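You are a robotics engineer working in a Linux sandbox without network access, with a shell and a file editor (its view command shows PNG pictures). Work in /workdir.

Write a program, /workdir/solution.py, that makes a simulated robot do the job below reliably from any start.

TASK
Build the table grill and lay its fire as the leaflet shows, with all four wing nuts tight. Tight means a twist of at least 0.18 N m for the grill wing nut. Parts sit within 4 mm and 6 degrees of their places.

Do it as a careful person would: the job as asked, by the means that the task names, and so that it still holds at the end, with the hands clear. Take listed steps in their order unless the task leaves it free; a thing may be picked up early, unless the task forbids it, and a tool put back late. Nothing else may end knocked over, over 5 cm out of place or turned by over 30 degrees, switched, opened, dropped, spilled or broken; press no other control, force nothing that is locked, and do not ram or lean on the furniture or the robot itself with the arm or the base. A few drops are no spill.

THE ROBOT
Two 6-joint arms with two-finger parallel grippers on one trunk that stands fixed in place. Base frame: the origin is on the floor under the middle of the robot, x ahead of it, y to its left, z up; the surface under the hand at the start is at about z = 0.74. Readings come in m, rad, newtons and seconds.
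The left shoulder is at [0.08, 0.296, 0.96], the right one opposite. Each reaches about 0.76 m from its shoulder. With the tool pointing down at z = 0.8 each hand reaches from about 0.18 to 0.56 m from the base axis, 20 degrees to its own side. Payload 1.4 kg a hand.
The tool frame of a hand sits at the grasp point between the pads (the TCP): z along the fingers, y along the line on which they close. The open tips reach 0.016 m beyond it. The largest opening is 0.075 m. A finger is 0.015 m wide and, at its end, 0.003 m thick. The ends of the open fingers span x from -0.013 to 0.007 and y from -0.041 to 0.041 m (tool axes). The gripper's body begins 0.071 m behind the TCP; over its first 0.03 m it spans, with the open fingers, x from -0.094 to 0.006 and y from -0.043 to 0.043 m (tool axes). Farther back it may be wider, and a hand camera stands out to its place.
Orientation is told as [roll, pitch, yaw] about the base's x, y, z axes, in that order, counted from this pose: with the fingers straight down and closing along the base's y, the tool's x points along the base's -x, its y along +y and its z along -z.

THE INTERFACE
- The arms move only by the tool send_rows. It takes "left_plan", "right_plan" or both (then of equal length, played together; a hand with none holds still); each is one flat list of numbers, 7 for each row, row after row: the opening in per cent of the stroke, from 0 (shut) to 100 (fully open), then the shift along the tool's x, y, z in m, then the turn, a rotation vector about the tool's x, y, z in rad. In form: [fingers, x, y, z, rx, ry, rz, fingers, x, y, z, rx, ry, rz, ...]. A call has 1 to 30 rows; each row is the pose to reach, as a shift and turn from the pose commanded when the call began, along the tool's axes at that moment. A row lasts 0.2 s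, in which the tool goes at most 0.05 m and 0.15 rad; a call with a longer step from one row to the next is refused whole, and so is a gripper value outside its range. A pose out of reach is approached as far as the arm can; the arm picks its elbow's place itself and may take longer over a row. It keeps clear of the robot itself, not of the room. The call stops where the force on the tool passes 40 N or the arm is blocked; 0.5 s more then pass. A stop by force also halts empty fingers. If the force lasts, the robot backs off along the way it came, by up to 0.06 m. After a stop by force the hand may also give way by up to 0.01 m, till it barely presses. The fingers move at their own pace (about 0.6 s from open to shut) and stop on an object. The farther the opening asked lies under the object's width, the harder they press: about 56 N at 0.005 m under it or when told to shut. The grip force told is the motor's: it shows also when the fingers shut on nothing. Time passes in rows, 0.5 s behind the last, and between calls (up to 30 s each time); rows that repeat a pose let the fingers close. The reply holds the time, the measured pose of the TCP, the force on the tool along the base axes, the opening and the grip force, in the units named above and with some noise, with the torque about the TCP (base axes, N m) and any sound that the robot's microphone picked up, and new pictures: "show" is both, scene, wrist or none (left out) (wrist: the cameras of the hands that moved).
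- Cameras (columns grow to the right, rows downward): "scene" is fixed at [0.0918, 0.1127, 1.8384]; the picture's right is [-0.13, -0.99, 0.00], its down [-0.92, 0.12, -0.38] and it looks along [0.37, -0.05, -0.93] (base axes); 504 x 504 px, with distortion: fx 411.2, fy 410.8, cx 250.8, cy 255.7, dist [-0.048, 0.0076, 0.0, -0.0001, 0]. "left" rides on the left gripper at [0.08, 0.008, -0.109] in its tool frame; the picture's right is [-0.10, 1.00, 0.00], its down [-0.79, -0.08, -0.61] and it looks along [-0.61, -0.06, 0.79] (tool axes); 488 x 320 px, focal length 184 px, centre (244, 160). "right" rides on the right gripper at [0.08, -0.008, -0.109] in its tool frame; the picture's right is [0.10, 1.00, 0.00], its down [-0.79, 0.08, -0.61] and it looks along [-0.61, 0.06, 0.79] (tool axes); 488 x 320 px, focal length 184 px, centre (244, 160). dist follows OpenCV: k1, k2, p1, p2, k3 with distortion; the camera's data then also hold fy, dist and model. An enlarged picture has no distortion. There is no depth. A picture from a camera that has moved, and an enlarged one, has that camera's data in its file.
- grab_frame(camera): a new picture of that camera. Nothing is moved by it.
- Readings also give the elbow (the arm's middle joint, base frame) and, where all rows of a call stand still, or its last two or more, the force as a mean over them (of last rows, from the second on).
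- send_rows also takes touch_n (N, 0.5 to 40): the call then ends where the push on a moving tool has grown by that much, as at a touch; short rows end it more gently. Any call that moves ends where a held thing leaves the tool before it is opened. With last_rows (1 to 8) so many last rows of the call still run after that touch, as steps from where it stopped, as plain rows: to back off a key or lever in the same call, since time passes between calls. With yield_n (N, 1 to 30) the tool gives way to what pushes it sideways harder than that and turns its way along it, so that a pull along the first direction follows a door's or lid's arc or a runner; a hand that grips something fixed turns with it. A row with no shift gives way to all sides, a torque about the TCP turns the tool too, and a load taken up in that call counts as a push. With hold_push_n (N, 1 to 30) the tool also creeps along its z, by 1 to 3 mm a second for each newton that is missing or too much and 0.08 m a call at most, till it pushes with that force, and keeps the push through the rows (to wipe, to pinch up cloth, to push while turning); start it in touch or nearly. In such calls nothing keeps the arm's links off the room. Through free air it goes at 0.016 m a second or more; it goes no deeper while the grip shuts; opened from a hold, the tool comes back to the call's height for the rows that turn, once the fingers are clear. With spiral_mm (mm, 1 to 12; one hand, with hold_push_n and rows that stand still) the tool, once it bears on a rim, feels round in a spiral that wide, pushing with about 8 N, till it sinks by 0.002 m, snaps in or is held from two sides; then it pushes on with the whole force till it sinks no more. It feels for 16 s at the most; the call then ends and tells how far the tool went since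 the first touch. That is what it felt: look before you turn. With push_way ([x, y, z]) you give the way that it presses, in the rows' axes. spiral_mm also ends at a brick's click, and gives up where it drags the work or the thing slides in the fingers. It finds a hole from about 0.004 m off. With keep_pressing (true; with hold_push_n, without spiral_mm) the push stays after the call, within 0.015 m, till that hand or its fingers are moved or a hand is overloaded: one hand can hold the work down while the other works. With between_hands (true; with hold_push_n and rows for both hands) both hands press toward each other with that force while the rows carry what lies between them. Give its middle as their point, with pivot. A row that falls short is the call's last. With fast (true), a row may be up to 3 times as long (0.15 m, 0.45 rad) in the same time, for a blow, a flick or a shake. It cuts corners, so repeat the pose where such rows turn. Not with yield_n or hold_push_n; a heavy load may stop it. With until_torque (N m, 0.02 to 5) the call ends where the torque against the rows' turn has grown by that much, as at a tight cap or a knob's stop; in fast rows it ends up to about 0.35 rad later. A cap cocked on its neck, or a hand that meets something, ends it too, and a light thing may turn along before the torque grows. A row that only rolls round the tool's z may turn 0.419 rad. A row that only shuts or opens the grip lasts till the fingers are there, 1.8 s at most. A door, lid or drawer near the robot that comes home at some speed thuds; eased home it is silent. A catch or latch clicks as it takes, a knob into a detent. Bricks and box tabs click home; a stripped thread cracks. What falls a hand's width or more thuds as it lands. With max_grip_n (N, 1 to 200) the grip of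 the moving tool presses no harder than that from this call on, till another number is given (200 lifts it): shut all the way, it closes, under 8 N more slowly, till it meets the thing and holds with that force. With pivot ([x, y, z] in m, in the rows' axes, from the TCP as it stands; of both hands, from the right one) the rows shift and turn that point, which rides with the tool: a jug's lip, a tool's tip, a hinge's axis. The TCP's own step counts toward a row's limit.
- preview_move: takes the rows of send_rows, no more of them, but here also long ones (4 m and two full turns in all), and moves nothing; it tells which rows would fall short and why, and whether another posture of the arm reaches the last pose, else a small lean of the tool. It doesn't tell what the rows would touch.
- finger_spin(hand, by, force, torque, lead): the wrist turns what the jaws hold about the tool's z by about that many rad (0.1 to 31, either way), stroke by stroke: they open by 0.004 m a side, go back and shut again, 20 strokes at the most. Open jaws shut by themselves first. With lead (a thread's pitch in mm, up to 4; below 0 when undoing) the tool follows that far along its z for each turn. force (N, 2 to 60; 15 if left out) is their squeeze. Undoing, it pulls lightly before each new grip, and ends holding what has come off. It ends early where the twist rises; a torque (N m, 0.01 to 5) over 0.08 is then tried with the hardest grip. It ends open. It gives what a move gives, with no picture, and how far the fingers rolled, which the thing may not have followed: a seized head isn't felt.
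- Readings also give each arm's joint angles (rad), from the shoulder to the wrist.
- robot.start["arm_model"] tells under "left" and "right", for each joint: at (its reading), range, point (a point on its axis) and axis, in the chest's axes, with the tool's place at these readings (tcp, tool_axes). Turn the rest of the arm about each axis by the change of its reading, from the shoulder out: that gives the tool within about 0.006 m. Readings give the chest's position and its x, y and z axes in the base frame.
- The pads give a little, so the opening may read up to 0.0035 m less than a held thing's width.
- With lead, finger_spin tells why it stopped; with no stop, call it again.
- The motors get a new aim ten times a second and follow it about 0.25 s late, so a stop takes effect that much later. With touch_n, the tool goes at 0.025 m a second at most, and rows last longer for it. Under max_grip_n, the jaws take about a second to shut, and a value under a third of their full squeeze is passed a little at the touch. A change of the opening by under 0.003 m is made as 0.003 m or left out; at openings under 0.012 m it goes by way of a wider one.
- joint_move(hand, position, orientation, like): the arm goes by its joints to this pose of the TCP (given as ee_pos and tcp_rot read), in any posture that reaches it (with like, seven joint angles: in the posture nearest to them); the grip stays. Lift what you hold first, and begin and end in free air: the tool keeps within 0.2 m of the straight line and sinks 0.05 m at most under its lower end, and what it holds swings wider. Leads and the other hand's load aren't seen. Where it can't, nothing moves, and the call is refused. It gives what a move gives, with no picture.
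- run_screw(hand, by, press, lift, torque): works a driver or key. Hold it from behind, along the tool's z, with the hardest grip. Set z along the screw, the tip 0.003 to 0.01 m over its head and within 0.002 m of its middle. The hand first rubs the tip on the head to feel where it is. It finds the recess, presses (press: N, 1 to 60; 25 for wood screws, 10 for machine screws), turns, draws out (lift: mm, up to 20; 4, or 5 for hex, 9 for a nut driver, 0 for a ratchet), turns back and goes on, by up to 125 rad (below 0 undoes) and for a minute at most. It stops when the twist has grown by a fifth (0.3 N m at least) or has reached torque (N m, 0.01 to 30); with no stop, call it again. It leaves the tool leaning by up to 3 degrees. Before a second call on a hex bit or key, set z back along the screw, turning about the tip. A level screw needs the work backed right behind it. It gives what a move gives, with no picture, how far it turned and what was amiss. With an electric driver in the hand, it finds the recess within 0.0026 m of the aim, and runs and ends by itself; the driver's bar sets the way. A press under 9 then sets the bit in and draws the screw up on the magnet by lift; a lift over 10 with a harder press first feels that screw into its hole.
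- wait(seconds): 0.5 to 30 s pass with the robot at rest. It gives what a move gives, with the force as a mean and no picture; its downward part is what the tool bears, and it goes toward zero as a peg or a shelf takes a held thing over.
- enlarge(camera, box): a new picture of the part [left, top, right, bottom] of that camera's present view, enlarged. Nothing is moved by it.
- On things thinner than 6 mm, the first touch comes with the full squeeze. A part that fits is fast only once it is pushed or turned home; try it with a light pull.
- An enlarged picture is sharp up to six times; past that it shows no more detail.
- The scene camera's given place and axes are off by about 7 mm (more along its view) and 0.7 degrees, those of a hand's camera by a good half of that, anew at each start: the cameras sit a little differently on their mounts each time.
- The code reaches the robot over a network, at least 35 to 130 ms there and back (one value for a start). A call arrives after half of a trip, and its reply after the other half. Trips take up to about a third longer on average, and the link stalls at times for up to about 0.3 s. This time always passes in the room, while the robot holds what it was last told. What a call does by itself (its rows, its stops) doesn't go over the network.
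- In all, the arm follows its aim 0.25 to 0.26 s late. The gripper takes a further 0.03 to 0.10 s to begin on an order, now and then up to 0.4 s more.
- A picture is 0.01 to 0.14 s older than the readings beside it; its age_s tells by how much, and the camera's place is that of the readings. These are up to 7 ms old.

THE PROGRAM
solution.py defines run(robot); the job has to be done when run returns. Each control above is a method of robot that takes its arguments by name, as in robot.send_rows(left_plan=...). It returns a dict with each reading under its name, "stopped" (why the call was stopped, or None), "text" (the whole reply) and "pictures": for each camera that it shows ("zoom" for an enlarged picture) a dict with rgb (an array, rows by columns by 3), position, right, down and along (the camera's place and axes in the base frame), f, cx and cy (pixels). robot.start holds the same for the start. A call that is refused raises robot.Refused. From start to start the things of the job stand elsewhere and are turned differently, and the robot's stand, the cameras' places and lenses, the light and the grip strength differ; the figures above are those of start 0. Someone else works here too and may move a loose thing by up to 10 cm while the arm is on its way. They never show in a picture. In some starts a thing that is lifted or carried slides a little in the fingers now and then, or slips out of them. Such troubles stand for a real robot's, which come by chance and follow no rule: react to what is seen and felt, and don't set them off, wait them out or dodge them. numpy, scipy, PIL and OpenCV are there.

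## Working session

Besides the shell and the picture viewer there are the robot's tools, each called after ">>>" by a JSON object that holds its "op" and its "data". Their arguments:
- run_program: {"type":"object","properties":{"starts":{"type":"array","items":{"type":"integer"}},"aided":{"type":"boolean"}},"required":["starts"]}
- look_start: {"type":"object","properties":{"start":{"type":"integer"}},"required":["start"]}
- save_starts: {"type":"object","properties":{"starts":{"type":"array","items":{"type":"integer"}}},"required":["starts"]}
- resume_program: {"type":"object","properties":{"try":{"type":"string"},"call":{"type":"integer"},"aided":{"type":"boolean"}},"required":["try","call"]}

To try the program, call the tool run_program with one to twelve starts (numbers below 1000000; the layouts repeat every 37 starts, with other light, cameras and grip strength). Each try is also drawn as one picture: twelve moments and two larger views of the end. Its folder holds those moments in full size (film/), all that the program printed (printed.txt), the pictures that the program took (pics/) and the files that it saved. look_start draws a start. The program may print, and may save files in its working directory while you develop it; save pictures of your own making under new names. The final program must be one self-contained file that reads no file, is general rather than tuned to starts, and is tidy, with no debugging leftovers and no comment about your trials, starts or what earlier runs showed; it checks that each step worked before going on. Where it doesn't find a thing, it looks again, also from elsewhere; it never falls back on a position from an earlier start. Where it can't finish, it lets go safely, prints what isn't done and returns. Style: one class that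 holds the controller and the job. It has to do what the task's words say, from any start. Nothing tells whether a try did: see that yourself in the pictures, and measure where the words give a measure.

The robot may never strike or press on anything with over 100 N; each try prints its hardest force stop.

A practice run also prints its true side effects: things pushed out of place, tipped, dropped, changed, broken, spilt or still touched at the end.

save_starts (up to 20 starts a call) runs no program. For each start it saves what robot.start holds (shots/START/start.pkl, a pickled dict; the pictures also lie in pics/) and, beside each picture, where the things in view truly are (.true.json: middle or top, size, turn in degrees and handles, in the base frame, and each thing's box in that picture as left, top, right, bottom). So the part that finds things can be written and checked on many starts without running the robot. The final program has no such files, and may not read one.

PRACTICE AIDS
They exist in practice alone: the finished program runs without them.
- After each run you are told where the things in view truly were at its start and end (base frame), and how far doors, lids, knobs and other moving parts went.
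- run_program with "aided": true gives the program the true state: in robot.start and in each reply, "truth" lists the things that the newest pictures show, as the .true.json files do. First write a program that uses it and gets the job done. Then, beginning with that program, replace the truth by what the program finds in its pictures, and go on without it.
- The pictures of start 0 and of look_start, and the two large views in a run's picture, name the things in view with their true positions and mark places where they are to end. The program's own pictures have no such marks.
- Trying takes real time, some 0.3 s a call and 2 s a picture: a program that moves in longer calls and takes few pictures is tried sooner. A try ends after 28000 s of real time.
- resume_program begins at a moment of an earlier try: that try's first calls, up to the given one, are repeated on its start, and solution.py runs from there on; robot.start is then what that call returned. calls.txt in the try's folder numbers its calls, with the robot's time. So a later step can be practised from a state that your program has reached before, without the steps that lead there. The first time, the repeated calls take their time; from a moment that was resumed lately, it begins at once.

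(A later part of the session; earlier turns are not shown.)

```bash
cd /workdir; cat src/8_work.py | head -420
```

```text
    # ------------------------------------------------------------ taking and setting

    def approach(self, plan, heights=(0.022, 0.0)):
        """Bring the fingers to a part by these heights, looking at it on the way."""
        arm, part = plan.arm, plan.part
        planned = self.where(part)
        arm.opening = plan.opening
        self.tried.append((arm, planned @ plan.take))
        self.travel(arm, raised(planned @ plan.take, heights[0] + HOVER / 2))
        for height in (*heights, None):
            stand = part.parent if part.parent is not self.plate else None
            view = self.picture_of(arm.camera, self.corners(part, stand or part), 0.01 + (height or 0))
            if part.parent:
                self.measure(view, part.parent, least=0.45, wide=True)
            if self.measure(view, part, wide=True).score < SEEN:
                self.forget(part)
                raise RuntimeError(f"the {part.kind} is not where it was")
            if norm(self.corners(part) - apply(planned, part.body.box)).max() > 0.016 and height:
                raise RuntimeError(f"the {part.kind} lies elsewhere than planned")
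            if height is not None:
                tool = raised(self.where(part) @ plan.take, height)
                self.move(arm, tool)
            if height:
                self.settle(arm, tool, JAWS, 0.003, 0.3)

    def close_in(self, arm, tool, within):
        """Bring the open fingers, which are round a part, exactly to their pose."""
        self.settle(arm, tool, JAWS, within, tries=3)
        self.settle(arm, tool, JAWS, 0.003, tries=3)
        if self.miss(arm, tool) > 0.004:
            raise RuntimeError(f"the {arm.name} hand does not get into place")

    def grasp(self, plan, squeeze):
        arm, part = plan.arm, plan.part
        self.close_in(arm, self.where(part) @ plan.take, 0.0014)
        actual = inv(self.where(arm.tool)) @ self.where(part)
        self.set_fingers(arm, 0, max_grip_n=squeeze)
        wedge = 0.03 * norm(rotvec(inv(plan.take) @ plan.hold))
        if not max(plan.width - 0.0045, 0.0008) < arm.width < plan.width + wedge + 0.003:
            self.unsettle(part, arm.camera)
            raise RuntimeError(f"the fingers missed the {part.kind}")
        # The pads centre the part and square it up; along them it stays where it was.
        slide = unstep(pose(-PAD) @ actual @ plan.hold @ pose(PAD)) * (1, 0, 1, 0, 1, 0)
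        place = pose(PAD) @ step(slide) @ pose(-PAD) @ inv(plan.hold)
        self.put(part, arm.tool, place, spread_of((1.2, 0.6, 1), (40, 60, 25)), inv(place) @ pose(PAD))
        arm.held, arm.plan, arm.empty_bias = part, plan, arm.bias

    def draw_up(self, arm, level, forces):
        """Draw the held part up its stand, with one of these forces after the other, till the tool is at a level."""
        start = self.where(arm.tool)
        for force in forces:
            self.move(arm, raised(start, level - start[2, 3]), 0.25, learn=0, force=force)
            if self.where(arm.tool)[2, 3] > level - 0.001:
                return
        raise RuntimeError(f"the {arm.held.kind} sticks in its stand")

    def take(self, plan):
        """Grip a part and lift it.

        One that is taken aslant from a stand would jam there, so it is held lightly and pressed upright till it is
        nearly out.
        """
        arm, part, squeeze = plan.arm, plan.part, KINDS[plan.part.kind].squeeze
        stood = part.parent not in (None, self.plate)
        across = self.where(part)[:3, 1] * np.sign((plan.take - plan.hold)[1, 2].round(3))
        lightly = stood and across.any()
        self.approach(plan)
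        self.grasp(plan, 15 if lightly else squeeze)
        part.seat, level = None, self.where(arm.tool)[2, 3]
        if lightly:
            upright = across * min(0.18 * self.reply[f"{arm.name}_grip_force"], 4)
            self.draw_up(arm, level + 0.015, [UP * 0.4 * n + upright * (1 + 0.4 * np.sin(2 * n)) for n in range(20)])
            self.drive(arm, [arm.joints.q], learn=0)
            self.set_fingers(arm, 0, max_grip_n=squeeze)
        if stood:
            self.draw_up(arm, level + 0.025, [UP * (1 + 1.5 * n) + across * 0.5 * n * (n % 2) for n in range(14)])
        self.withdraw(arm, 0.02 if stood else HOVER, learn=0.8)
        self.see_held(self.picture_of(arm.camera, self.corners(part)), part)

    def see_held(self, view, part):
        """Measure a part in the fingers, in which it may have swung round. Gives the score."""
        score = self.measure(view, part, wide=True).score
        if score < 0.45:
            places = [pose(PAD, (0, swing, 0)) @ pose(-PAD) @ part.place for swing in np.arange(-5, 6) * 0.25]
            score = self.best_of(view, part, places, spread_of(2, 60)).score
        return score

    def drag(self, plan):
        """Draw a part over the table with the shut fingers pressing on its top."""
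        arm, part = plan.arm, plan.part
        self.approach(plan, (0.006,))
        start, before = self.where(arm.tool), part.place
        tool, way = raised(self.where(part) @ plan.take, -0.003), plan.shift / norm(plan.shift)
        for share in (0, 0.4, 1):
            self.move(arm, tool, 0.15, learn=0, force=-UP * PRESS * share)
        for share in (0.25, 0.45, 0.65):
            if (pose(plan.shift) @ tool - self.where(arm.tool))[:3, 3] @ way > 0.008:
                self.move(arm, pose(plan.shift) @ tool, 0.15, learn=0, force=(way * share - UP) * PRESS)
        self.drive(arm, [arm.joints.q], learn=0)
        part.place = flat(*(self.where(arm.tool) - start)[:2, 3], 0) @ part.place
        self.doubt(part, spread_of((6, 6, 0), (0, 0, 120)), pose(turn=part.place[:3, :3].T))
        self.withdraw(arm, 0.03)
        if self.look(arm.camera, part, 0.03).score < SEEN:
            self.forget(part)
        self.scan(part.place[:3, 3], [part.kind])
        if (part.place - before)[:3, 3] @ way < 0.25 * norm(plan.shift):
            raise RuntimeError(f"the {part.kind} does not follow the fingers")

    def withdraw(self, arm, height=0.04, learn=0.3):
        tool = self.where(arm.tool)
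        self.move(arm, self.lifted(arm, tool, tool[2, 3] + height), 0.35, learn=learn)

    def steer(self, arm, seat, shift):
        """The tool's pose at which the held part has this shift from its seat."""
        return pose(shift) @ self.goal(arm.held.kind, seat) @ inv(arm.held.place)

    def sight(self, arm, seat):
        """Measure the held part and what it is to meet in one view. Tells whether the grill was seen."""
        part = arm.held
        view = self.picture_of(arm.camera, self.corners(part, self.plate))
        score = self.see_held(view, part)
        seen = self.measure(view, self.plate, least=0.45, wide=True).score > 0.45
        for guide in self.guides(part.kind, seat):
            self.measure(view, guide)
        # The shield's own hand sees it only on edge.
        for camera in (self.arms[arm.side > 0].camera, self.scene) if part.kind == "shield" else ():
            view = self.picture_of(camera, self.corners(part, self.plate), 0.015, zoom=5)
            if self.measure(view, self.plate, least=0.45, wide=True).score > 0.45 and self.see_held(view, part) > SEEN:
                return seen
        if score < 0.4:
            raise RuntimeError(f"the {part.kind} is not seen in the fingers")
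        return seen

    def offset(self, arm, seat):
        """The held part's step from its seat, in the axes of the room."""
        goal, actual = self.goal(arm.held.kind, seat), self.where(arm.held)
        return np.r_[(actual - goal)[:3, 3], rotvec(actual @ inv(goal))]

    def hover(self, plan, shift):
        """Line the held part up at this shift from its seat."""
        arm, part = plan.arm, plan.part
        foot = apply(part.place, part.body.box[:4])
        self.move(arm, self.steer(arm, plan.seat, shift), speed=0.3)
        for _ in range(2):
            self.sight(arm, plan.seat)
            if self.settle(arm, self.steer(arm, plan.seat, shift), foot, KINDS[part.kind].play * MM, 0.3, 3):
                break

    def lower(self, plan, shift, speed=0.1):
        """Lower the held part toward this shift from its seat. Gives the step from the seat that is then seen."""
        self.move(plan.arm, self.steer(plan.arm, plan.seat, shift), speed, learn=0)
        swing = plan.part.body.high[:2].max() * np.array([60, 350, 60])  # a long part gives way where it lands
        self.doubt(plan.part, spread_of((0.2, 0, 0.2), swing), inv(plan.part.place) @ pose(PAD))
        self.sight(plan.arm, plan.seat)
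        return self.offset(plan.arm, plan.seat)

    def enter(self, plan):
        """Bring the held part into what guides it; each try that lands on the rim teaches the next its aim."""
        this = KINDS[plan.part.kind]
        lead = touch = this.lead * MM
        aside, foot = np.zeros(2), this.body.box[:4]
        for attempt in range(10):
            self.hover(plan, (*aside, touch + 0.004 + 0.02 * this.body.high[0]))
            offset = self.lower(plan, (*aside, touch - this.push * MM))
            off = apply(inv(self.goal(plan.part.kind, plan.seat)) @ self.where(plan.part), foot) - foot
            lined_up = abs(off[:, :2]).max() < this.play * MM
            if off[:, 2].max() < lead - 0.0022 or lined_up and off[:, 2].min() < lead - 0.003:
                return offset
            touch = np.clip(offset[2], lead, lead + 0.004)
            dither = 0.0002 * min(attempt, 4) * np.array([np.cos(2.4 * attempt), np.sin(2.4 * attempt)])
            aside = np.clip(aside - 0.6 * (offset[:2] - dither), -0.003, 0.003)
        raise RuntimeError(f"the {plan.part.kind} does not go in")

    def set_in(self, plan):
        """Carry the held part to its seat and set it down there."""
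        arm, name = plan.arm, plan.part.kind
        self.travel(arm, self.steer(arm, plan.seat, UP * (KINDS[name].lead * MM + 0.02)))
        if not self.sight(arm, plan.seat):
            self.find_plate()
            raise RuntimeError("the grill is not where it was")
        offset, rest = self.enter(plan), THREAD if name == "nut" else 0
        if offset[2] > rest + 0.02:
            offset = self.lower(plan, UP * (rest + 0.008), 0.2)
        for depth, over in ((0.002, 0.0015), (0.007, 0.0015), (0.014, 0.002), (0.025, 0.003)):
            if offset[2] > rest + over and norm(offset[:2]) < 0.0035:
                offset = self.lower(plan, UP * (rest - depth), 0.12)
        if abs(offset[2] - rest) > 0.003 or norm(offset[:2]) > 0.0035:
            raise RuntimeError(f"the {name} does not go home")

    def let_go(self, arm, parent):
        """End any push and open the fingers; the part is then thought to stay on this parent where it is."""
        part = arm.held
        self.put(part, parent, inv(self.where(parent)) @ self.where(part), spread_of(1.2, (15, 15, 30)))
        arm.held, arm.bias = None, arm.empty_bias
        self.drive(arm, [arm.joints.q], learn=0)
        self.set_fingers(arm, arm.plan.release)

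    def set_down(self, arm, spot):
        """Put the held part down at this pose."""
        part = arm.held
        self.travel(arm, raised(spot @ inv(part.place), 0.025))
        self.look(arm.camera, part)
        self.move(arm, raised(spot @ inv(part.place), -0.005), speed=0.15, learn=0)
        self.let_go(arm, None)
        place = flat(*part.place[:2, 3], spot[2, 3], yaw_of(part.place))
        self.put(part, None, place, spread_of((3, 3, 0.2), (2, 2, 50)))
        self.withdraw(arm)

    def put_aside(self, arm):
        """Set the held part down on the free spot that its grip reaches best."""
        part, cloud = arm.held, self.cloud(arm.held)
        spots = [turn for spot in islice(self.free_spots(part), 100) for turn in turns_of(part.kind, spot)]
        for part.place in (part.place, inv(arm.plan.hold)):
            tools = np.reshape(spots, (-1, 4, 4)) @ inv(part.place)
            costs = self.strain(arm, tools, 0.025)
            for i in np.argsort(costs)[:300]:
                if costs[i] < np.inf and hand_clearance(tools[i], arm.plan.release, cloud) > 0.001:
                    return self.set_down(arm, spots[i])
        raise RuntimeError(f"there is no room to set the {part.kind} down")

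    def leave(self, plan):
        """Let go of a part on its seat, and see that it sits there."""
        arm, part = plan.arm, plan.part
        self.let_go(arm, self.plate)
        part.seat, part.turned, part.tight = plan.seat, 0.0, False
        part.place = flat(*part.place[:2, 3], plan.seat[2, 3] + THREAD * (part.kind == "nut"), yaw_of(part.place))
        self.withdraw(arm)
        if not self.sitting(arm, [part]):
            self.inspect([part])

    def sitting(self, arm, parts):
        """Those of these parts that a hand's camera clearly sees on their seats."""
        view = self.picture_of(arm.camera, self.corners(*parts, self.plate))
        self.measure(view, self.plate, least=0.45, wide=True)
        for part in parts:
            part.score = self.measure(view, part, wide=True).score
        return [part for part in parts if part.score > 0.62 and not self.astray(part)]

    def astray(self, part):
        """Whether a part is farther from its seat than it may be, with a margin for the error of seeing."""
        off = inv(self.goal(part.kind, part.seat)) @ self.where(part)
        centre, turn = part.body.box.mean(0), rotvec(off) * (1, 1, part.kind not in ("nut", "lighter"))
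        shift = apply(off, centre) - centre
        if part.kind == "nut":
            shift[2] = max(shift[2] - THREAD, 0)
        return norm(shift) > 0.0032 or norm(turn) > 0.085

    def inspect(self, parts):
        """Look at seated parts from above; one that is off its seat, or gone, counts as loose again."""
        for distance in (0.22, 0.27):
            arm = parts and self.visit(self.corners(*parts).mean(0), distance)
            if arm:
                good = self.sitting(arm, parts)
                parts = [part for part in parts if part not in good]
        for part in parts:
            if part.score < 0.45:
                self.forget(part)
            elif self.astray(part):
                part.seat = None
            else:
                continue
            raise RuntimeError(f"the {part.kind} does not sit in its place")

    # ------------------------------------------------------------ the wing nuts

    def widest_stroke(self, nut):
        """The arm, the tilt and the first and last yaw with which a hand can turn a nut farthest."""
        centre, cloud, choices = apply(self.where(nut), NUT_GRIP), self.cloud(nut), []
        cloud = cloud[cloud[:, 2] > centre[2] - 0.008]
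        for arm in self.arms:
            yaws = np.arctan2(*(centre - arm.foot[:3, 3])[1::-1]) + np.arange(2.4, -2.4, -0.1)
            for tilt in np.arange(0, 0.7, 0.11):
                tools = np.array([tool_pose(centre, yaw, tilt) @ pose(-PAD) for yaw in yaws])
                reached = (leeway(self.posture(arm, tools)) > 0.04) & (leeway(self.posture(arm, raised(tools, 0.02))) > 0)
                free = [fits and hand_clearance(tool, 0.046, cloud) > 0.004 for fits, tool in zip(reached, tools)]
                for first, last in np.flatnonzero(np.diff([False, *free, False])).reshape(-1, 2):
                    span = yaws[first] - yaws[last - 1]
                    spare = max(span - 3.5, 0) / 2
                    choices.append((min(span, 3.5) - tilt, arm, tilt, yaws[first] - spare, yaws[last - 1] + spare))
        if not choices:
            raise RuntimeError("a wing nut cannot be reached")
        return max(choices, key=lambda choice: choice[0])[1:]

    def twist(self, arm, nut, tilt, first, last, lift=0.0, speed=1.0, **options):
        """Turn the tool about a nut's stud from one yaw to another."""
        centre = apply(self.where(nut), NUT_GRIP) + UP * lift
        tools = [tool_pose(centre, yaw, tilt) @ pose(-PAD) for yaw in np.linspace(first, last, 25)[1:]]
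        return self.drive(arm, self.posture(arm, np.array(tools)), speed, learn=0, **options)

    def hand_yaw(self, arm, near):
        T = self.where(arm.tool)
        return near + wrap(np.arctan2(-T[0, 1], T[1, 1]) - near)

    def find_wings(self, arm, nut):
        """See how a nut stands on its stud."""
        view = self.picture_of(arm.camera, self.corners(nut), 0.045)
        self.measure(view, self.plate, least=0.45)
        self.put(nut, self.plate, flat(*nut.place[:3, 3], yaw_of(nut.place)), spread_of(0.8, (10, 10, 80)))
        if self.measure(view, nut).score < 0.6:
            places = [nut.place @ flat(0, 0, 0, turn) for turn in np.arange(8) * PI / 8]
            if self.best_of(view, nut, places, spread_of(1.5, (0, 0, 120))).score < SEEN:
                self.withdraw(arm, 0.025)
                self.inspect([nut])
                raise RuntimeError("a wing nut was lost from sight")

    def stroke(self, arm, nut, tilt, first, last):
        """Turn the gripped nut on. Tells whether it has come tight."""
        quick = nut.turned + first - last < TURNS - 2
        stopped = self.twist(arm, nut, tilt, first, last, -0.001, 2.8 if quick else 0.8, fast=quick, until_torque=0.22)
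        for _ in range(8 if stopped else 0):
            yaw = self.hand_yaw(arm, (first + last) / 2)
            if yaw < last + 0.05:
                break
            self.twist(arm, nut, tilt, yaw, yaw - 0.12, speed=0.4)
            if self.reply[f"{arm.name}_ft_torque"][2] > TIGHT:
                return True
        return False

    def tighten(self, nut):
        """Turn a nut down its thread, stroke by stroke, till it bears the twist."""
        arm, tilt, top, bottom = self.widest_stroke(nut)
        yaw = None
        for _ in range(70):
            # The pads take the hub or the wings' tips, whichever lets the stroke begin sooner.
            wings = yaw_of(self.where(nut))
            quarters = np.floor((top + 0.2 - wings) / (PI / 2))
            first = min(wings + quarters * PI / 2, top)
            last = max(bottom, first - PI if top - first < 0.5 else top - 0.15 - PI)
            arm.opening = 0.048
            if yaw is None:
                self.travel(arm, raised(tool_pose(apply(self.where(nut), NUT_GRIP), first, tilt) @ pose(-PAD), 0.02))
            else:
                self.twist(arm, nut, tilt, yaw, first, 0.003, 2.8, fast=True)
            self.find_wings(arm, nut)
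            grip = tool_pose(apply(self.where(nut), NUT_GRIP), first, tilt) @ pose(-PAD)
            if yaw is None:
                self.settle(arm, raised(grip, 0.02), JAWS, 0.003, 0.3)
            self.move(arm, grip, speed=0.4)
            self.close_in(arm, grip, 0.0024 if nut.turned else 0.0014)
            self.set_fingers(arm, 0, max_grip_n=200)
            first = self.hand_yaw(arm, first)
            tight = self.stroke(arm, nut, tilt, first, last)
            yaw = self.hand_yaw(arm, (first + last) / 2)
            nut.turned += first - yaw
            nut.place = nut.place @ flat(0, 0, (yaw - first) / (2 * PI) * MM, yaw - first)
            arm.opening = 0.048
            self.drive(arm, [arm.joints.q], learn=0)
            if tight:
                self.withdraw(arm, 0.025)
                self.find_wings(arm, nut)
                if nut.place[2, 3] < nut.seat[2, 3] + 0.002:
                    nut.tight = True
                    return
                yaw = None
        raise RuntimeError("a wing nut does not come tight")

    # ------------------------------------------------------------ the job

    def prepare(self):
        """Find the things and learn the errors of the arms and the cameras."""
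        self.survey(list(self.missing()))
        self.search(["plate"], sweeps=2)
        if not self.plate:
            raise RuntimeError("the foot plate is not found")
        for arm in self.arms:
            self.calibrate(arm)
        for stand in self.all("leg stand") + self.all("shield stand"):
            self.scan(stand.place[:2, 3], list(self.missing()))
        self.search(list(self.missing()))

    def find_pockets(self, bowl):
        """See from near by on which side the bowl has its pockets."""
        arm = self.visit(self.where(bowl)[:3, 3], 0.25) or self.visit(self.where(bowl)[:3, 3], 0.32)
        view = self.picture_of(arm.camera if arm else self.scene, self.corners(bowl), 0.03)
        self.measure(view, bowl, wide=True)
        if self.best_of(view, bowl, [bowl.place, bowl.place @ flat(0, 0, 0, PI)], np.zeros(6)).score < SEEN:
            self.forget(bowl)
            raise RuntimeError("the bowl is not where it was")

    def give_up_on(self, name):
        """Forget the loose parts of a kind, to find them anew."""
        for part in self.loose(name):
            self.forget(part)
        raise RuntimeError(f"no grip brings the {name} to its place")

    def mount(self, plan):
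        """Take a part and put it in its place, trying anew from above if it does not go in."""
        self.take(plan)
        for left in range(6 if plan.part.kind == "shield" else 2)[::-1]:
            try:
                self.set_in(plan)
                break
            except RuntimeError:
                if not (left and plan.arm.held):
                    raise
                self.withdraw(plan.arm, KINDS[plan.part.kind].lead * MM + 0.01)
        self.leave(plan)

    def shift_on(self, name):
        """Bring a loose part to its place or, where no grip does that well, to one from where it goes better."""
        if name == "bowl":
            self.find_pockets(self.loose(name)[0])
        plan = self.plan_step(name)
        relay = self.plan_relay(name, plan)
        handy = any(way.cost < 14 - 6 * self.where(way.part)[2, 2] + 3 * self.drags for way in (plan, relay) if way)
        hard = [part for part in self.loose(name) if part.parent is None and not handy]
        drag = next(filter(None, map(self.plan_drag, hard)), None)
        if drag:
            self.drags += 1
            self.drag(drag)
        elif relay:
            self.take(relay)
            self.set_down(relay.arm, relay.spot)
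        elif plan:
            self.mount(plan)
            self.drags = 0
        else:
            self.give_up_on(name)

    def advance(self, name):
```

```bash
cd /workdir; sed -n 420,490p src/8_work.py; cat src/6_find.py
```

```text
    def advance(self, name):
        """Do the next piece of work in the step for a kind of part. Tells whether the step is done."""
        seated = [part for part in self.all(name) if part.seat is not None]
        slack = [part for part in seated if name == "nut" and not part.tight]
        if slack:
            self.tighten(slack[0])
        elif len(seated) == len(KINDS[name].seats):
            self.inspect(self.all("log") + seated if name == "lighter" else [])
            return True
        elif not self.loose(name):
            self.search([other for other in self.missing() if other.startswith(name)], True, 2)
            if not self.loose(name):
                raise RuntimeError(f"the {name} is not found")
        else:
            self.shift_on(name)
            self.tried = []
        return False

    def recover(self):
        """After a trouble: free the hands, lift them clear, and look for what has gone astray."""
        for arm in self.arms:
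            if arm.held:
                self.withdraw(arm, 0.02)
                self.put_aside(arm)
            elif not arm.parked:
                self.set_fingers(arm, max(arm.opening, arm.width + 0.01))
                self.withdraw(arm, 0.03)
        self.search(list(self.missing()), True, sweeps=0)

    def build(self):
        """Work through the leaflet. Gives the steps that are not done."""
        left, troubles, troubled, ready = ORDER, 0, False, False
        for _ in range(150):
            try:
                if troubled:
                    self.recover()
                troubled = False
                if not ready:
                    self.prepare()
                    ready = True
                # A step whose part has left its seat again is taken up anew.
                undone = [name for name in ORDER if name in left or self.loose(name) or name in self.missing()]
                if self.advance(undone[0]):
                    left, troubles = undone[1:], 0
            except (RuntimeError, ValueError, self.robot.Refused) as trouble:
                print(f"Trouble: {trouble}")
                troubles, troubled = troubles + 1, True
            if not left or troubles > 12:
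                break
        return left

    def finish(self):
        """Set down what a hand may still hold, and take both hands clear."""
        for arm, action in product(self.arms, (self.put_aside, self.park)):
            try:
                if arm.held or action == self.park:
                    action(arm)
            except (RuntimeError, ValueError, self.robot.Refused) as trouble:
                print(f"Trouble: {trouble}")


def run(robot):
    builder = GrillBuilder(robot)
    left = builder.build()
    builder.finish()
    print(f"Not done: {', '.join(left)}." if left else "The grill is built and its fire is laid.")
    # ------------------------------------------------------------ finding the things

    def all(self, name):
        return [thing for thing in self.things if thing.kind == name]

    def missing(self):
        """How many things of each kind are not known at present, the big ones first."""
        names = "plate, leaflet, bowl, rack, grate, pan, shield stand, leg stand, handle, log, nut, lighter".split(", ")
        names += [KINDS[stand].load[0] for stand in ("leg stand", "shield stand") if self.all(stand)]
        counts = {name: len(getattr(KINDS[name], "seats", [0])) - len(self.all(name)) for name in names}
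        return {name: count for name, count in counts.items() if count > 0}

    def forget(self, thing):
        """Give up a thing that is not where it was thought to be; the search begins there."""
        stand = thing.parent in self.all(f"{thing.kind} stand") and thing.parent
        if stand and len(self.group(stand)) > len(self.all(thing.kind)):
            thing = stand
        if thing.parent is None:
            self.phantoms.append(thing)
        self.clues.insert(0, self.where(thing)[:2, 3])
        self.things = [other for other in self.things if other is not thing and other.parent is not thing]
        for arm in self.arms:
            if arm.held is thing:
                arm.held, arm.bias = None, arm.empty_bias

    def distance(self, point):
        """How far a point is from the nearer arm's foot."""
        return min(norm(point[:2] - arm.foot[:2, 3]) for arm in self.arms)

    def adopt(self, view, name, place, rest):
        """Enter a thing that a view shows at this place, with its load if it is a stand."""
        upright = place @ inv(rest)
        thing = self.add_thing(name, None, flat(*upright[:2, 3], TABLE, yaw_of(upright)) @ rest, np.zeros(6))
        self.doubt(thing, spread_of((12, 12, 0.2), (2, 2, 60)), inv(rest))
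        if KINDS[name].load:
            load, _, places = KINDS[name].load
            for spot in places:
                self.add_thing(load, thing, pose(np.array(spot) * MM), spread_of((0.6, 0.6, 0.2), (10, 10, 20)))
        self.measure(view, thing, least=0.2)
        self.sites.append(upright[:2, 3])
        if name == "plate":
            self.plate = thing

    def gather(self, view, names, least, area=WORK_AREA, fallen=False):
        """Enter those missing things of these kinds that a view shows; with fallen, however they lie."""
        for name in [name for name in self.missing() if name in names]:
            eye, screens, found = self.where(view.camera), self.screens(view.camera), []
            for rest in rests_of(name) if fallen and name in ORDER else [np.eye(4)]:
                for merit, place in recognise(view, eye, name, screens, area, rest, 2 * self.missing().get(name, 0) + 4):
                    errors = sum(norm((old.place - place)[:2, 3]) < 0.025 for old in self.phantoms if old.kind == name)
                    found.append((merit - 0.12 * errors, place, rest))
            for merit, place, rest in sorted(found, key=lambda find: -find[0]):
                body = KINDS[name].body
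                if merit > least and name in self.missing():
                    near = self.distance(place[:3, 3]) < 0.7 + body.high[:2].max()
                    free = clearance(body, apply(inv(place), self.cloud())) > -0.005
                    shown = exposure(view, name, inv(eye) @ place, self.screens(view.camera))
                    if near and free and merit * shown > least:
                        self.adopt(view, name, place, rest)

    def survey(self, names, fallen=False):
        """Look for things with the scene camera."""
        self.park(*self.arms)
        lens = self.robot.start["pictures"]["scene"]
        corners = np.vstack([block(*WORK_AREA.T, (TABLE, TABLE + 0.05)), (0.85, 0, 1.0)])
        self.gather(self.picture_of(self.scene, corners, zoom=2.9 * 411 / lens["f"]), names, 0.55, fallen=fallen)

    def viewpoints(self, arm, target, distance):
        """Tool poses from which the hand's camera sees a point past the fingers, with their costs, the best first."""
        heading = np.arctan2(*(target - arm.foot[:3, 3])[1::-1])
        sighted = arm.mount[:3, 3] + distance * np.array([-0.29, 0, 0.957])
        tools = np.array([tool_pose(target, heading + yaw, tilt) @ pose(-sighted)
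                          for yaw in np.arange(-1.75, 1.8, 0.25) for tilt in np.arange(-0.3, 0.8, 0.15)])
        room = leeway(self.posture(arm, tools))
        slant = np.arccos((((tools @ arm.mount)[:, 2, 3] - target[2]) / distance).clip(-1, 1))
        costs = slant ** 2 + 3 * (0.25 - room).clip(0)
        cloud = self.hazards(arm)
        load = arm.held and (arm.held.body, arm.held.place)
        return ((costs[i], tools[i]) for i in np.argsort(costs)[:120]
                if room[i] > 0.05 and hand_clearance(tools[i], STROKE, cloud, load, 0.04) > 0.03)

    def visit(self, target, distance):
        """Bring the free hand's camera that is best placed for it over a point. Gives its arm, if one gets there."""
        choices = [(*found, arm) for arm in self.arms if not arm.held
                   for found in islice(self.viewpoints(arm, target, distance), 1)]
        if not choices:
            return None
        _, tool, arm = min(choices, key=lambda choice: choice[0])
        arm.opening = STROKE
        self.travel(arm, tool)
        return arm

    def scan(self, spot, names=(), least=0.6, fallen=False):
        """Check the things round a spot of the table with a hand's camera, and look for missing ones there."""
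        arm = self.visit(np.r_[spot[:2], TABLE], 0.32)
        if not arm:
            return
        view = self.picture(arm.camera, ((0, 0), (488, 300)), 1.9)
        near = [thing for thing in self.things if thing.parent is None and thing.kind not in ("trunk", "leaflet")
                and norm(thing.place[:2, 3] - spot[:2]) < 0.2]
        for thing in near:
            fit = self.measure(view, thing, least=0.55, wide=True)
            shown = exposure(view, thing.kind, fit.T, self.screens(view.camera, self.group(thing)))
            if fit.score < 0.42 and shown == 1 and thing is not self.plate:
                self.forget(thing)
                names = [*names, thing.kind]
        self.gather(view, set(names) & {"leaflet"}, least)
        self.gather(view, names, least, np.clip(spot[:2] + np.array([[-0.22], [0.22]]), *WORK_AREA), fallen)

    def search(self, names, fallen=False, sweeps=1):
        """Look for the missing things of these kinds: where they were, from above, then all over the table."""
        def done():
            return not set(names) & set(self.missing())

        clues = self.clues[:2]
        for spot in clues:
            if not done():
                self.scan(spot, names, 0.6, fallen)
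        if clues and not done():
            self.survey(names, fallen)
        for least, shift in [(0.6, (0, 0)), (0.47, (0.05, 0.1))][:sweeps]:
            spots = [*clues, *SWEEP] + np.array(shift)
            for spot in spots[np.argsort(norm(spots - clues[0]))] if clues else spots:
                if not done():
                    self.scan(spot, names, least, fallen)
        self.clues = []

    def find_plate(self):
        """Find the foot plate again, with all that stands on it, after it has been shifted."""
        place = self.where(self.plate)
        arm = self.visit(place[:3, 3], 0.32)
        view = self.picture_of(arm.camera if arm else self.scene, self.corners(self.plate), 0.12)
        screens = self.screens(view.camera, self.group(self.plate))
        area = place[:2, 3] + np.array([[-0.13], [0.13]])
        spots = [spot for _, spot in recognise(view, self.where(view.camera), "plate", screens, area)]
        for spot in [*spots, place]:
            yaw = yaw_of(place) + wrap(yaw_of(spot) - yaw_of(place), PI)
            self.put(self.plate, None, flat(*spot[:2, 3], TABLE, yaw), spread_of((5, 5, 0.2), (2, 2, 40)))
            if self.measure(view, self.plate, least=0.55).score > 0.55:
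                return
        raise RuntimeError("the foot plate is not found again")

    def calibrate(self, arm):
        """Learn where the fingers are in the camera's view, then the arm's errors from views of the foot plate."""
        self.travel(arm, tool_pose((0.3, 0.33 * arm.side, 0.89), 0, -0.25))
        for opening in (STROKE, 0.025, 0.05):
            self.set_fingers(arm, opening)
            view = self.picture(arm.camera, ((164, 105), (324, 210)), 3)
            view.faint = 0.14
            self.measure(view, arm.tool, list(zip(FINGER_TIPS, finger_places(arm.width))), 0.3)
        done = []
        for distance in (0.30, 0.25, 0.22):
            tools = [tool for _, tool in islice(self.viewpoints(arm, self.where(self.plate)[:3, 3], distance), 40)]
            if tools:
                done.append(max(tools, key=lambda tool: min([norm(rotvec(inv(tool) @ t)) for t in done], default=0)))
                self.travel(arm, done[-1])
                if self.look(arm.camera, self.plate, margin=0.05 / len(done)).score < SEEN:
                    self.find_plate()

    def best_of(self, view, thing, places, spread):
        """Measure a thing from that one of these places from which it fits a view best; if none does, it stays."""
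        before, fits = (thing.place, self.cov.copy()), []
        self.doubt(thing, spread)
        for thing.place in places:
            fits.append(self.fit(view, thing, [(thing.body, np.eye(4))], self.screens(view.camera, [thing])))
        most = max(len(fit.points) for fit in fits)
        thing.place = places[np.argmax([fit.score * min(len(fit.points), 0.5 * most) for fit in fits])]
        fit = self.measure(view, thing)
        if fit.score < SEEN:
            thing.place, self.cov = before
        return fit
```

```bash
cd /workdir; cat src/5_job.py
```

```text
# ---------------------------------------------------------------- the controller and the job

class GrillBuilder:
    """Keeps the estimate of robot and parts, moves the arms and carries out the leaflet's steps.

    A frame has a parent (none for the room), a place in it, and a slice of the filter's covariance.
    """

    def __init__(self, robot):
        self.robot = robot
        self.frames, self.things, self.cov = [], [], np.zeros((0, 0))
        self.plate, self.reply, self.drags = None, robot.start, 0
        self.sites, self.clues, self.phantoms, self.tried = [], [], [], []
        self.scene = self.add_frame("scene", None, told_pose(robot.start["pictures"]["scene"]), spread_of(7, 12))
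        self.arms = [self.add_arm(name, side) for name, side in (("left", 1), ("right", -1))]
        self.add_thing("trunk", None, np.eye(4), spread_of(0.1, 0.1))

    # ------------------------------------------------------------ the estimate

    def add_frame(self, name, parent, place, spread, **more):
        first = len(self.cov)
        self.cov = block_diag(self.cov, np.diag(np.square(spread)))
        self.frames.append(Bag(at=slice(first, len(self.cov)), name=name, parent=parent, place=place, **more))
        return self.frames[-1]

    def add_thing(self, name, parent, place, spread):
        self.things.append(self.add_frame(f"{name} {len(self.frames)}", parent, place, spread, kind=name,
                                          body=KINDS[name].body, seat=None, turned=0.0, tight=False))
        return self.things[-1]

    def add_arm(self, name, side):
        start = self.robot.start
        foot = pose(np.add(start["chest position"], start["arm_model"][name]["point"][0]))
        told = self.told_tool(start, name)
        mount = inv(told) @ told_pose(start["pictures"][name])
        q = joints_for(inv(foot) @ told)
        base = self.add_frame(f"{name} base", None, foot, spread_of(3, 10))
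        joints = self.add_frame(f"{name} joints", base, None, JOINT_ERRORS.ravel(), q=q, errors=np.zeros((4, 6)))
        tool = self.add_frame(f"{name} tool", joints, np.eye(4), spread_of(5, 35))
        camera = self.add_frame(name, tool, mount, spread_of((3, 3, 6), 6))
        return Bag(name=name, side=side, foot=foot, mount=mount, base=base, joints=joints, tool=tool, camera=camera,
                   aim=None, bias=np.zeros(6), friction=FRICTION, opening=STROKE, width=start[f"{name}_grip_width"],
                   held=None, plan=None, empty_bias=None, parked=False)

    @staticmethod
    def told_tool(reply, name):
        return pose(reply[f"{name}_ee_pos"], Rotation.from_euler("xyz", reply[f"{name}_tcp_rot"]).as_matrix()) @ DOWN

    def where(self, frame):
        """A frame's pose in the room."""
        if frame is None:
            return np.eye(4)
        if frame.place is None:
            return self.where(frame.parent) @ chain(frame.q + self.joint_error(frame))[0]
        return self.where(frame.parent) @ frame.place

    @staticmethod
    def joint_error(joints):
        return (joints.errors * error_weights(joints.q)).sum(0)

    def influence(self, frame):
        """How each of the filter's errors moves a frame, as a step of the room."""
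        if frame is None:
            return np.zeros((6, len(self.cov)))
        moves = self.influence(frame.parent)
        if frame.place is None:
            _, points, axes = chain(frame.q + self.joint_error(frame))
            turns = carry(self.where(frame.parent)) @ np.c_[np.cross(points, axes), axes].T
            moves[:, frame.at] = np.hstack([turns * weights for weights in error_weights(frame.q)])
        else:
            moves[:, frame.at] = carry(self.where(frame))
        return moves

    def correct(self, change):
        for frame in self.frames:
            if frame.place is None:
                frame.errors = frame.errors + change[frame.at].reshape(4, 6)
            else:
                frame.place = frame.place @ step(change[frame.at])

    def doubt(self, frame, spread, about=np.eye(4)):
        """Add uncertainty to a frame, given at a pose in its own axes."""
        moves = carry(about) * spread
        self.cov[frame.at, frame.at] += moves @ moves.T

    def put(self, frame, parent, place, spread, about=np.eye(4)):
        """Start the estimate of a frame anew."""
        frame.parent, frame.place = parent, place
        self.cov[frame.at] = self.cov[:, frame.at] = 0
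        self.doubt(frame, spread, about)

    def note_posture(self, arm, told):
        """Take a new reading of the tool; the passing joint errors fade with the way that was gone."""
        joints = arm.joints
        q = joints_for(inv(arm.foot) @ told)
        if np.isnan(q).any():
            return
        keep = np.repeat(np.exp(-abs(q - joints.q).sum() / np.array([np.inf, np.inf, 1.0, 0.006])), 6)
        joints.q, joints.errors = q, joints.errors * keep.reshape(4, 6)
        self.cov[joints.at] *= keep[:, None]
        self.cov[:, joints.at] *= keep
        self.cov[joints.at, joints.at] += np.diag(JOINT_ERRORS.ravel() ** 2 * (1 - keep ** 2))

    # ------------------------------------------------------------ seeing

    def picture(self, camera, box, zoom):
        """A view of a box of a camera's picture, pieced together from enlargements."""
        size = np.array(self.robot.start["pictures"][camera.name]["rgb"].shape[1::-1])
        low, high = np.clip(box, 0, size)
        tile = np.ceil(size / np.clip((size / np.maximum(high - low, 1)).min(), zoom, 5.9))
        spare = np.maximum(tile - (high - low), 0) / 2
        first, last = np.clip([low - spare, high + spare - tile], 0, size - tile)
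        counts = np.ceil((last - first - 4).clip(0) / (tile - 6)).astype(int) + 1
        tiles = [self.robot.enlarge(camera=camera.name, box=[int(n) for n in (u, v, u + tile[0], v + tile[1])])
                 ["pictures"]["zoom"] for u in np.linspace(first[0], last[0], counts[0])
                 for v in np.linspace(first[1], last[1], counts[1])]
        view = view_of(tiles)
        view.camera = camera
        for arm in self.arms:
            if camera is arm.camera:
                self.note_posture(arm, view.told @ inv(arm.mount))
        return view

    def picture_of(self, camera, points, margin=0.008, zoom=1.9):
        """A view that holds these points of the room as far as the camera sees them."""
        lens = self.robot.start["pictures"][camera.name]
        seen = apply(inv(self.where(camera)), points)
        pixels = project(Bag(f=lens["f"], centre=np.array([lens["cx"], lens["cy"]])), seen)
        border = margin * lens["f"] / max(seen[:, 2].mean(), 0.1) + 2
        low, high = pixels.min(0) - border, pixels.max(0) + border
        if camera is not self.scene:
            high[1] = min(high[1], 240)
        return self.picture(camera, (low, high), zoom)

    def screens(self, camera, without=()):
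        """What may stand in a camera's way: the things and the hands."""
        back = inv(self.where(camera))
        found = [(thing.body, back @ self.where(thing), 0.0003) for thing in self.things if thing not in without]
        for arm in self.arms:
            tool = back @ self.where(arm.tool)
            if arm.tool not in without:
                found += [(body, tool @ place, 0.001) for body, place in zip(FINGERS, finger_places(arm.width))]
                found.append((HOUSING if camera is arm.camera else PALM, tool, 0.002))
            if camera is not arm.camera and not arm.parked:
                _, points, axes = chain(arm.joints.q)
                for start, end in zip(points[1:3], points[2:4]):
                    along = (end - start) / norm(end - start)
                    limb = pose(start, np.c_[along, axes[1], np.cross(along, axes[1])])
                    found.append((LIMB, back @ arm.foot @ limb, 0))
        return found

    def group(self, thing):
        """A thing with all that rides on it."""
        return [thing] + [other for other in self.things if other.parent is thing]

    def fit(self, view, frame, items, screens):
        """Fit items to a view, within what the estimate allows for their frame."""
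        eye, T = self.where(view.camera), self.where(frame)
        moves = carry(inv(T)) @ (self.influence(frame) - self.influence(view.camera))
        corners = np.vstack([apply(place, body.box) for body, place in items])
        ray = np.r_[corners.mean(0) - apply(inv(T), eye[:3, 3]), 0, 0, 0]
        size = norm(np.ptp(corners, axis=0))
        # The models are good to a tenth of a millimetre or two, which tells the more on the distance.
        blur = 0.0002 + 0.0003 * norm(ray)
        noise = np.diag(np.r_[[blur] * 3, [blur / size] * 3] ** 2) + np.outer(ray, ray) * (blur / size) ** 2
        if frame in self.all("shield") and frame.parent is view.camera.parent:  # seen on edge
            noise += np.diag(spread_of((10, 0, 10), (0, 200, 0)) ** 2)
        spread = np.linalg.cholesky(moves @ self.cov @ moves.T + noise)
        fit = align(view, items, inv(eye) @ T, spread, screens)
        fit.gain = self.cov @ moves.T @ np.linalg.inv(spread).T
        fit.step = spread @ fit.moved
        return fit

    def measure(self, view, frame, items=None, least=SEEN, wide=False):
        """Update the estimate by a frame's fit in a view. Gives the fit; its score is under least if it failed.

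        With wide, a doubtful fit is tried again as if the thing had shifted and the arm erred more than is usual.
        """
        members = [frame] if items else self.group(frame)
        items = items or [(part.body, np.eye(4) if part is frame else part.place) for part in members]
        screens = self.screens(view.camera, members)
        fit = self.fit(view, frame, items, screens)
        if wide and fit.score < 0.7:
            before = self.cov.copy()
            self.unsettle(frame, view.camera)
            second = self.fit(view, frame, items, screens)
            if second.score > max(fit.score + 0.07, least) and len(second.points) > 0.6 * len(fit.points):
                fit = second
            else:
                self.cov = before
        # After a long step the fit is repeated, since the filter is linear only over short ones.
        if fit.score >= least and (norm(fit.step[:3]) > 0.004 or norm(fit.step[3:]) > 0.03):
            self.correct(fit.gain @ fit.moved)
            fit = self.fit(view, frame, items, self.screens(view.camera, members))
        if fit.score >= least:
            self.correct(fit.gain @ fit.moved)
            self.cov -= fit.gain @ (np.eye(6) - np.linalg.inv(fit.information)) @ fit.gain.T
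        return fit

    def unsettle(self, thing, camera):
        """Allow for a thing's having slid in the fingers or on its support, and for an unusual error of the arm."""
        for arm in self.arms:
            if thing is arm.held:
                return self.doubt(thing, spread_of((3, 1, 3), (50, 100, 50)), inv(thing.place) @ pose(PAD))
        spread = spread_of(2, 50) if thing.parent else spread_of((3, 3, 0.2), (2, 2, 40))
        self.doubt(thing, spread, pose(turn=self.where(thing)[:3, :3].T))
        for arm in self.arms:
            if camera is arm.camera:
                slow = arm.joints.at.start + np.arange(12, 18)
                self.cov[slow, slow] += 0.008 ** 2

    def corners(self, *things):
        return np.vstack([apply(self.where(thing), thing.body.box) for thing in things])

    def look(self, camera, thing, margin=0.008):
        """Picture a thing and measure it. Gives the fit."""
        return self.measure(self.picture_of(camera, self.corners(thing), margin), thing, wide=True)

    # ------------------------------------------------------------ moving

    def call(self, control, **arguments):
        reply = self.reply = getattr(self.robot, control)(**arguments)
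        for arm in self.arms:
            self.note_posture(arm, self.told_tool(reply, arm.name))
            arm.width = reply[f"{arm.name}_grip_width"]
        for arm in self.arms:
            if arm.held and (arm.width < 0.0007 or "left the tool" in (reply["stopped"] or "")):
                arm.aim, part = None, arm.held
                self.forget(part)
                raise RuntimeError(f"the {part.kind} slipped out of the fingers")
        return reply

    def posture(self, arm, tool):
        """The joint readings at which the tool truly has this pose, or these poses."""
        q = joints_for(inv(self.where(arm.base)) @ tool @ inv(arm.tool.place), 0.008)
        return q - self.joint_error(arm.joints)

    def tools_at(self, arm, postures):
        base, error = self.where(arm.base), self.joint_error(arm.joints)
        return np.array([base @ chain(q + error)[0] @ arm.tool.place for q in postures])

    def anchor(self, arm):
        """Give the arm its aim outright, since rows count from a command that may have drifted from it.

        After a stop, the aim is where the arm stands.
        """
        if arm.aim is None:
            arm.aim = np.clip(arm.joints.q + arm.bias, *LIMITS)
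        T = arm.foot @ chain(arm.aim)[0] @ DOWN
        with suppress(self.robot.Refused):
            self.call("joint_move", hand=arm.name, position=T[:3, 3].tolist(),
                      orientation=Rotation.from_matrix(T[:3, :3]).as_euler("xyz").tolist())

    def send(self, arm, aims, **options):
        """Send one row for each of these aims of the joints. Gives the reason if the robot stopped them."""
        if arm.aim is None:
            self.anchor(arm)
        scale = 3 if options.get("fast") else 1
        path, aims = [arm.aim], np.clip(aims, LIMITS[0] + 0.01, LIMITS[1] - 0.01)
        for aim, length in zip(aims, row_lengths([arm.aim, *aims], 0.047 * scale, 0.143 * scale)):
            path += list(np.linspace(path[-1], aim, int(length) + 2)[1:])
        for first in range(0, len(path) - 1, 30):
            start = inv(chain(path[first])[0])
            rows = [(100 * arm.opening / STROKE, *unstep(start @ chain(q)[0])) for q in path[first + 1:][:30]]
            reply = self.call("send_rows", **{f"{arm.name}_plan": np.ravel(rows).tolist()}, **options)
            if reply["stopped"] or "out of reach" in reply["text"]:
                arm.aim = None
                return reply["stopped"] or "out of reach"
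        arm.aim = path[-1]
        return None

    def drive(self, arm, postures, speed=1.0, learn=0.3, force=(0, 0, 0), **options):
        """Follow a path of postures; each moving joint is aimed ahead by what its friction holds it back."""
        if arm.aim is None:
            self.anchor(arm)
        arm.parked = False
        start = trail = arm.joints.q
        aims, play = [], 0.0012
        for q in paced([start, *postures], speed):
            trail = np.clip(trail, q - play, q + play)
            aims.append(q + arm.bias + arm.friction * (q - trail) / play + bearing(q, force))
        stopped = self.send(arm, aims, **options)
        if not stopped:
            miss = np.where(abs(q - start) > 0.01, q - arm.joints.q, 0).clip(-0.05 * learn, 0.05 * learn)
            arm.bias = np.clip(arm.bias + learn * miss, -0.06, 0.06)
            if not arm.held:
                arm.friction = np.clip(arm.friction + 0.1 * miss * (q - trail) / play, 0.4 * FRICTION, 2 * FRICTION)
        return stopped

    def straight(self, arm, tool, start=None):
        """Postures along the straight way of the tool to a pose."""
        start = self.where(arm.tool) if start is None else start
        way = unstep(inv(start) @ tool)
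        count = int(max(norm(way[:3]) / 0.01, norm(way[3:]) / 0.08)) + 1
        return self.posture(arm, between(start, tool, np.arange(1, count + 1) / count))

    def move(self, arm, tool, speed=0.5, **options):
        """Move the tool straight to a pose."""
        postures = self.straight(arm, tool)
        if leeway(postures).min() < -0.01:
            raise RuntimeError(f"the {arm.name} arm cannot reach its aim")
        return self.drive(arm, postures, speed, **options)

    def nudge(self, arm, tool, points, upward):
        """Bring points of the tool's frame to where that pose has them, by as few joints as pays."""
        _, pivots, axes = chain(arm.joints.q + self.joint_error(arm.joints))
        back = inv(self.where(arm.base))
        here = apply(back @ self.where(arm.tool), points)
        weights = np.array([1, 1, upward]) / np.sqrt(len(points))
        miss = ((apply(back @ tool, points) - here) * weights).ravel()
        levers = np.array([(np.cross(axis, here - pivot) * weights).ravel() for pivot, axis in zip(pivots, axes)]).T
        choices = []
        for joints in (np.arange(1, 64)[:, None] >> np.arange(6)) & 1:
            used = levers * joints
            change = np.linalg.solve(used.T @ used + 0.01 ** 2 * np.eye(6), used.T @ miss)
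            choices.append((norm(miss - used @ change) ** 2 + ((used * LANDING) ** 2).sum() / 2, change))
        return self.drive(arm, [arm.joints.q + min(choices, key=lambda choice: choice[0])[1]])

    def miss(self, arm, tool, points=JAWS, upward=1.0):
        """How far points of the tool's frame are at most from where that pose has them."""
        return norm((apply(tool, points) - apply(self.where(arm.tool), points)) * (1, 1, upward)).max()

    def settle(self, arm, tool, points, within, upward=1.0, tries=5):
        """Nudge till no point is farther than this from its place. Tells whether that was so from the first."""
        for done in range(tries):
            miss = self.miss(arm, tool, points, upward)
            if miss < within:
                return done == 0
            if done == 1 and miss > 0.003:
                self.anchor(arm)
            self.nudge(arm, tool, points, upward)
        return False

    def set_fingers(self, arm, opening, **options):
        arm.opening = float(np.clip(opening, 0, STROKE))
        if arm.aim is None:
            self.anchor(arm)
        return self.send(arm, [arm.aim], **options)

    def cloud(self, *without):
        """Points on the known things."""
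        return np.vstack([apply(self.where(thing), thing.body.cloud) for thing in self.things if thing not in without])

    def hazards(self, arm):
        """Points that a travelling hand keeps clear of; it stays high while a tall thing is not yet found."""
        ceiling = np.mgrid[0.42:0.75:0.01, -0.3:0.5:0.01, 0.835:0.84:0.01].reshape(3, -1).T
        found = self.all("leg stand") and self.all("shield stand")
        return self.cloud(arm.held) if found else np.r_[self.cloud(arm.held), ceiling]

    def lifted(self, arm, tool, level):
        """The tool raised to a level, and drawn toward the arm's foot if it cannot get there otherwise."""
        top = raised(tool, max(level - tool[2, 3], 0))
        inward = (arm.foot - tool)[:3, 3] * (1, 1, 0)
        for pull in np.arange(0, 0.16, 0.015):
            for lean in (0, 0.15, 0.3):
                turn = pose(turn=lean * np.cross(UP, inward) / norm(inward))
                near = pose(top[:3, 3] + pull * inward / norm(inward), (turn @ top)[:3, :3])
                if leeway(self.posture(arm, near)) > 0.02:
                    return near
        return tool

    def route(self, arm, goal, room=0.02):
        """The lowest way through free air to a posture."""
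        ends = self.tools_at(arm, [arm.joints.q, goal])
        cloud = self.hazards(arm)
        load = arm.held and (arm.held.body, arm.held.place)
        width, routes = max(arm.width, arm.opening), []
        for level in (TABLE, *(ends[:, 2, 3].min() + np.arange(0.02, 0.2, 0.025))):
            tops = [self.lifted(arm, end, level) for end in ends]
            path = [arm.joints.q, *self.straight(arm, tops[0], ends[0]), *self.straight(arm, tops[1], ends[1])[::-1]]
            path = np.array([*path, goal])
            path = fine(path[leeway(path) > -0.05], 0.05)
            tools = self.tools_at(arm, path)
            rooms = np.array([hand_clearance(tool, width, cloud, load, room) for tool in tools])
            away = [norm((tools - end)[:, :2, 3]) for end in ends]
            needs = np.minimum(min(rooms[0], 0.005) + 0.4 * away[0], min(rooms[-1], 0.005) + 0.4 * away[1])
            routes.append(((rooms - needs.clip(None, room)).min(), path))
            if routes[-1][0] > -0.002:
                break
        spare, path = max(routes, key=lambda route: route[0])
        if spare < -0.8 * room:
            raise RuntimeError(f"the {arm.name} arm has no free way")
        return path[1:]

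    def travel(self, arm, tool):
        """Take the tool through free air to a pose, with the other arm out of the way."""
        self.park(*(other for other in self.arms if other is not arm))
        goal = self.posture(arm, tool)
        if leeway(goal) < -0.01:
            raise RuntimeError(f"the {arm.name} arm cannot reach its aim")
        stopped = self.drive(arm, self.route(arm, goal))
        if stopped:
            raise RuntimeError(f"the {arm.name} arm was stopped on its way: {stopped}")
        self.anchor(arm)

    def park(self, *arms):
        """Swing arms aside, with their cameras turned to the table."""
        for arm in arms:
            if not arm.parked:
                aside = np.array([1.5 * arm.side, 0.2, 0.15, -0.35, -0.55 * arm.side, -1.9 * arm.side])
                arm.parked = not self.drive(arm, self.route(arm, aside))
```

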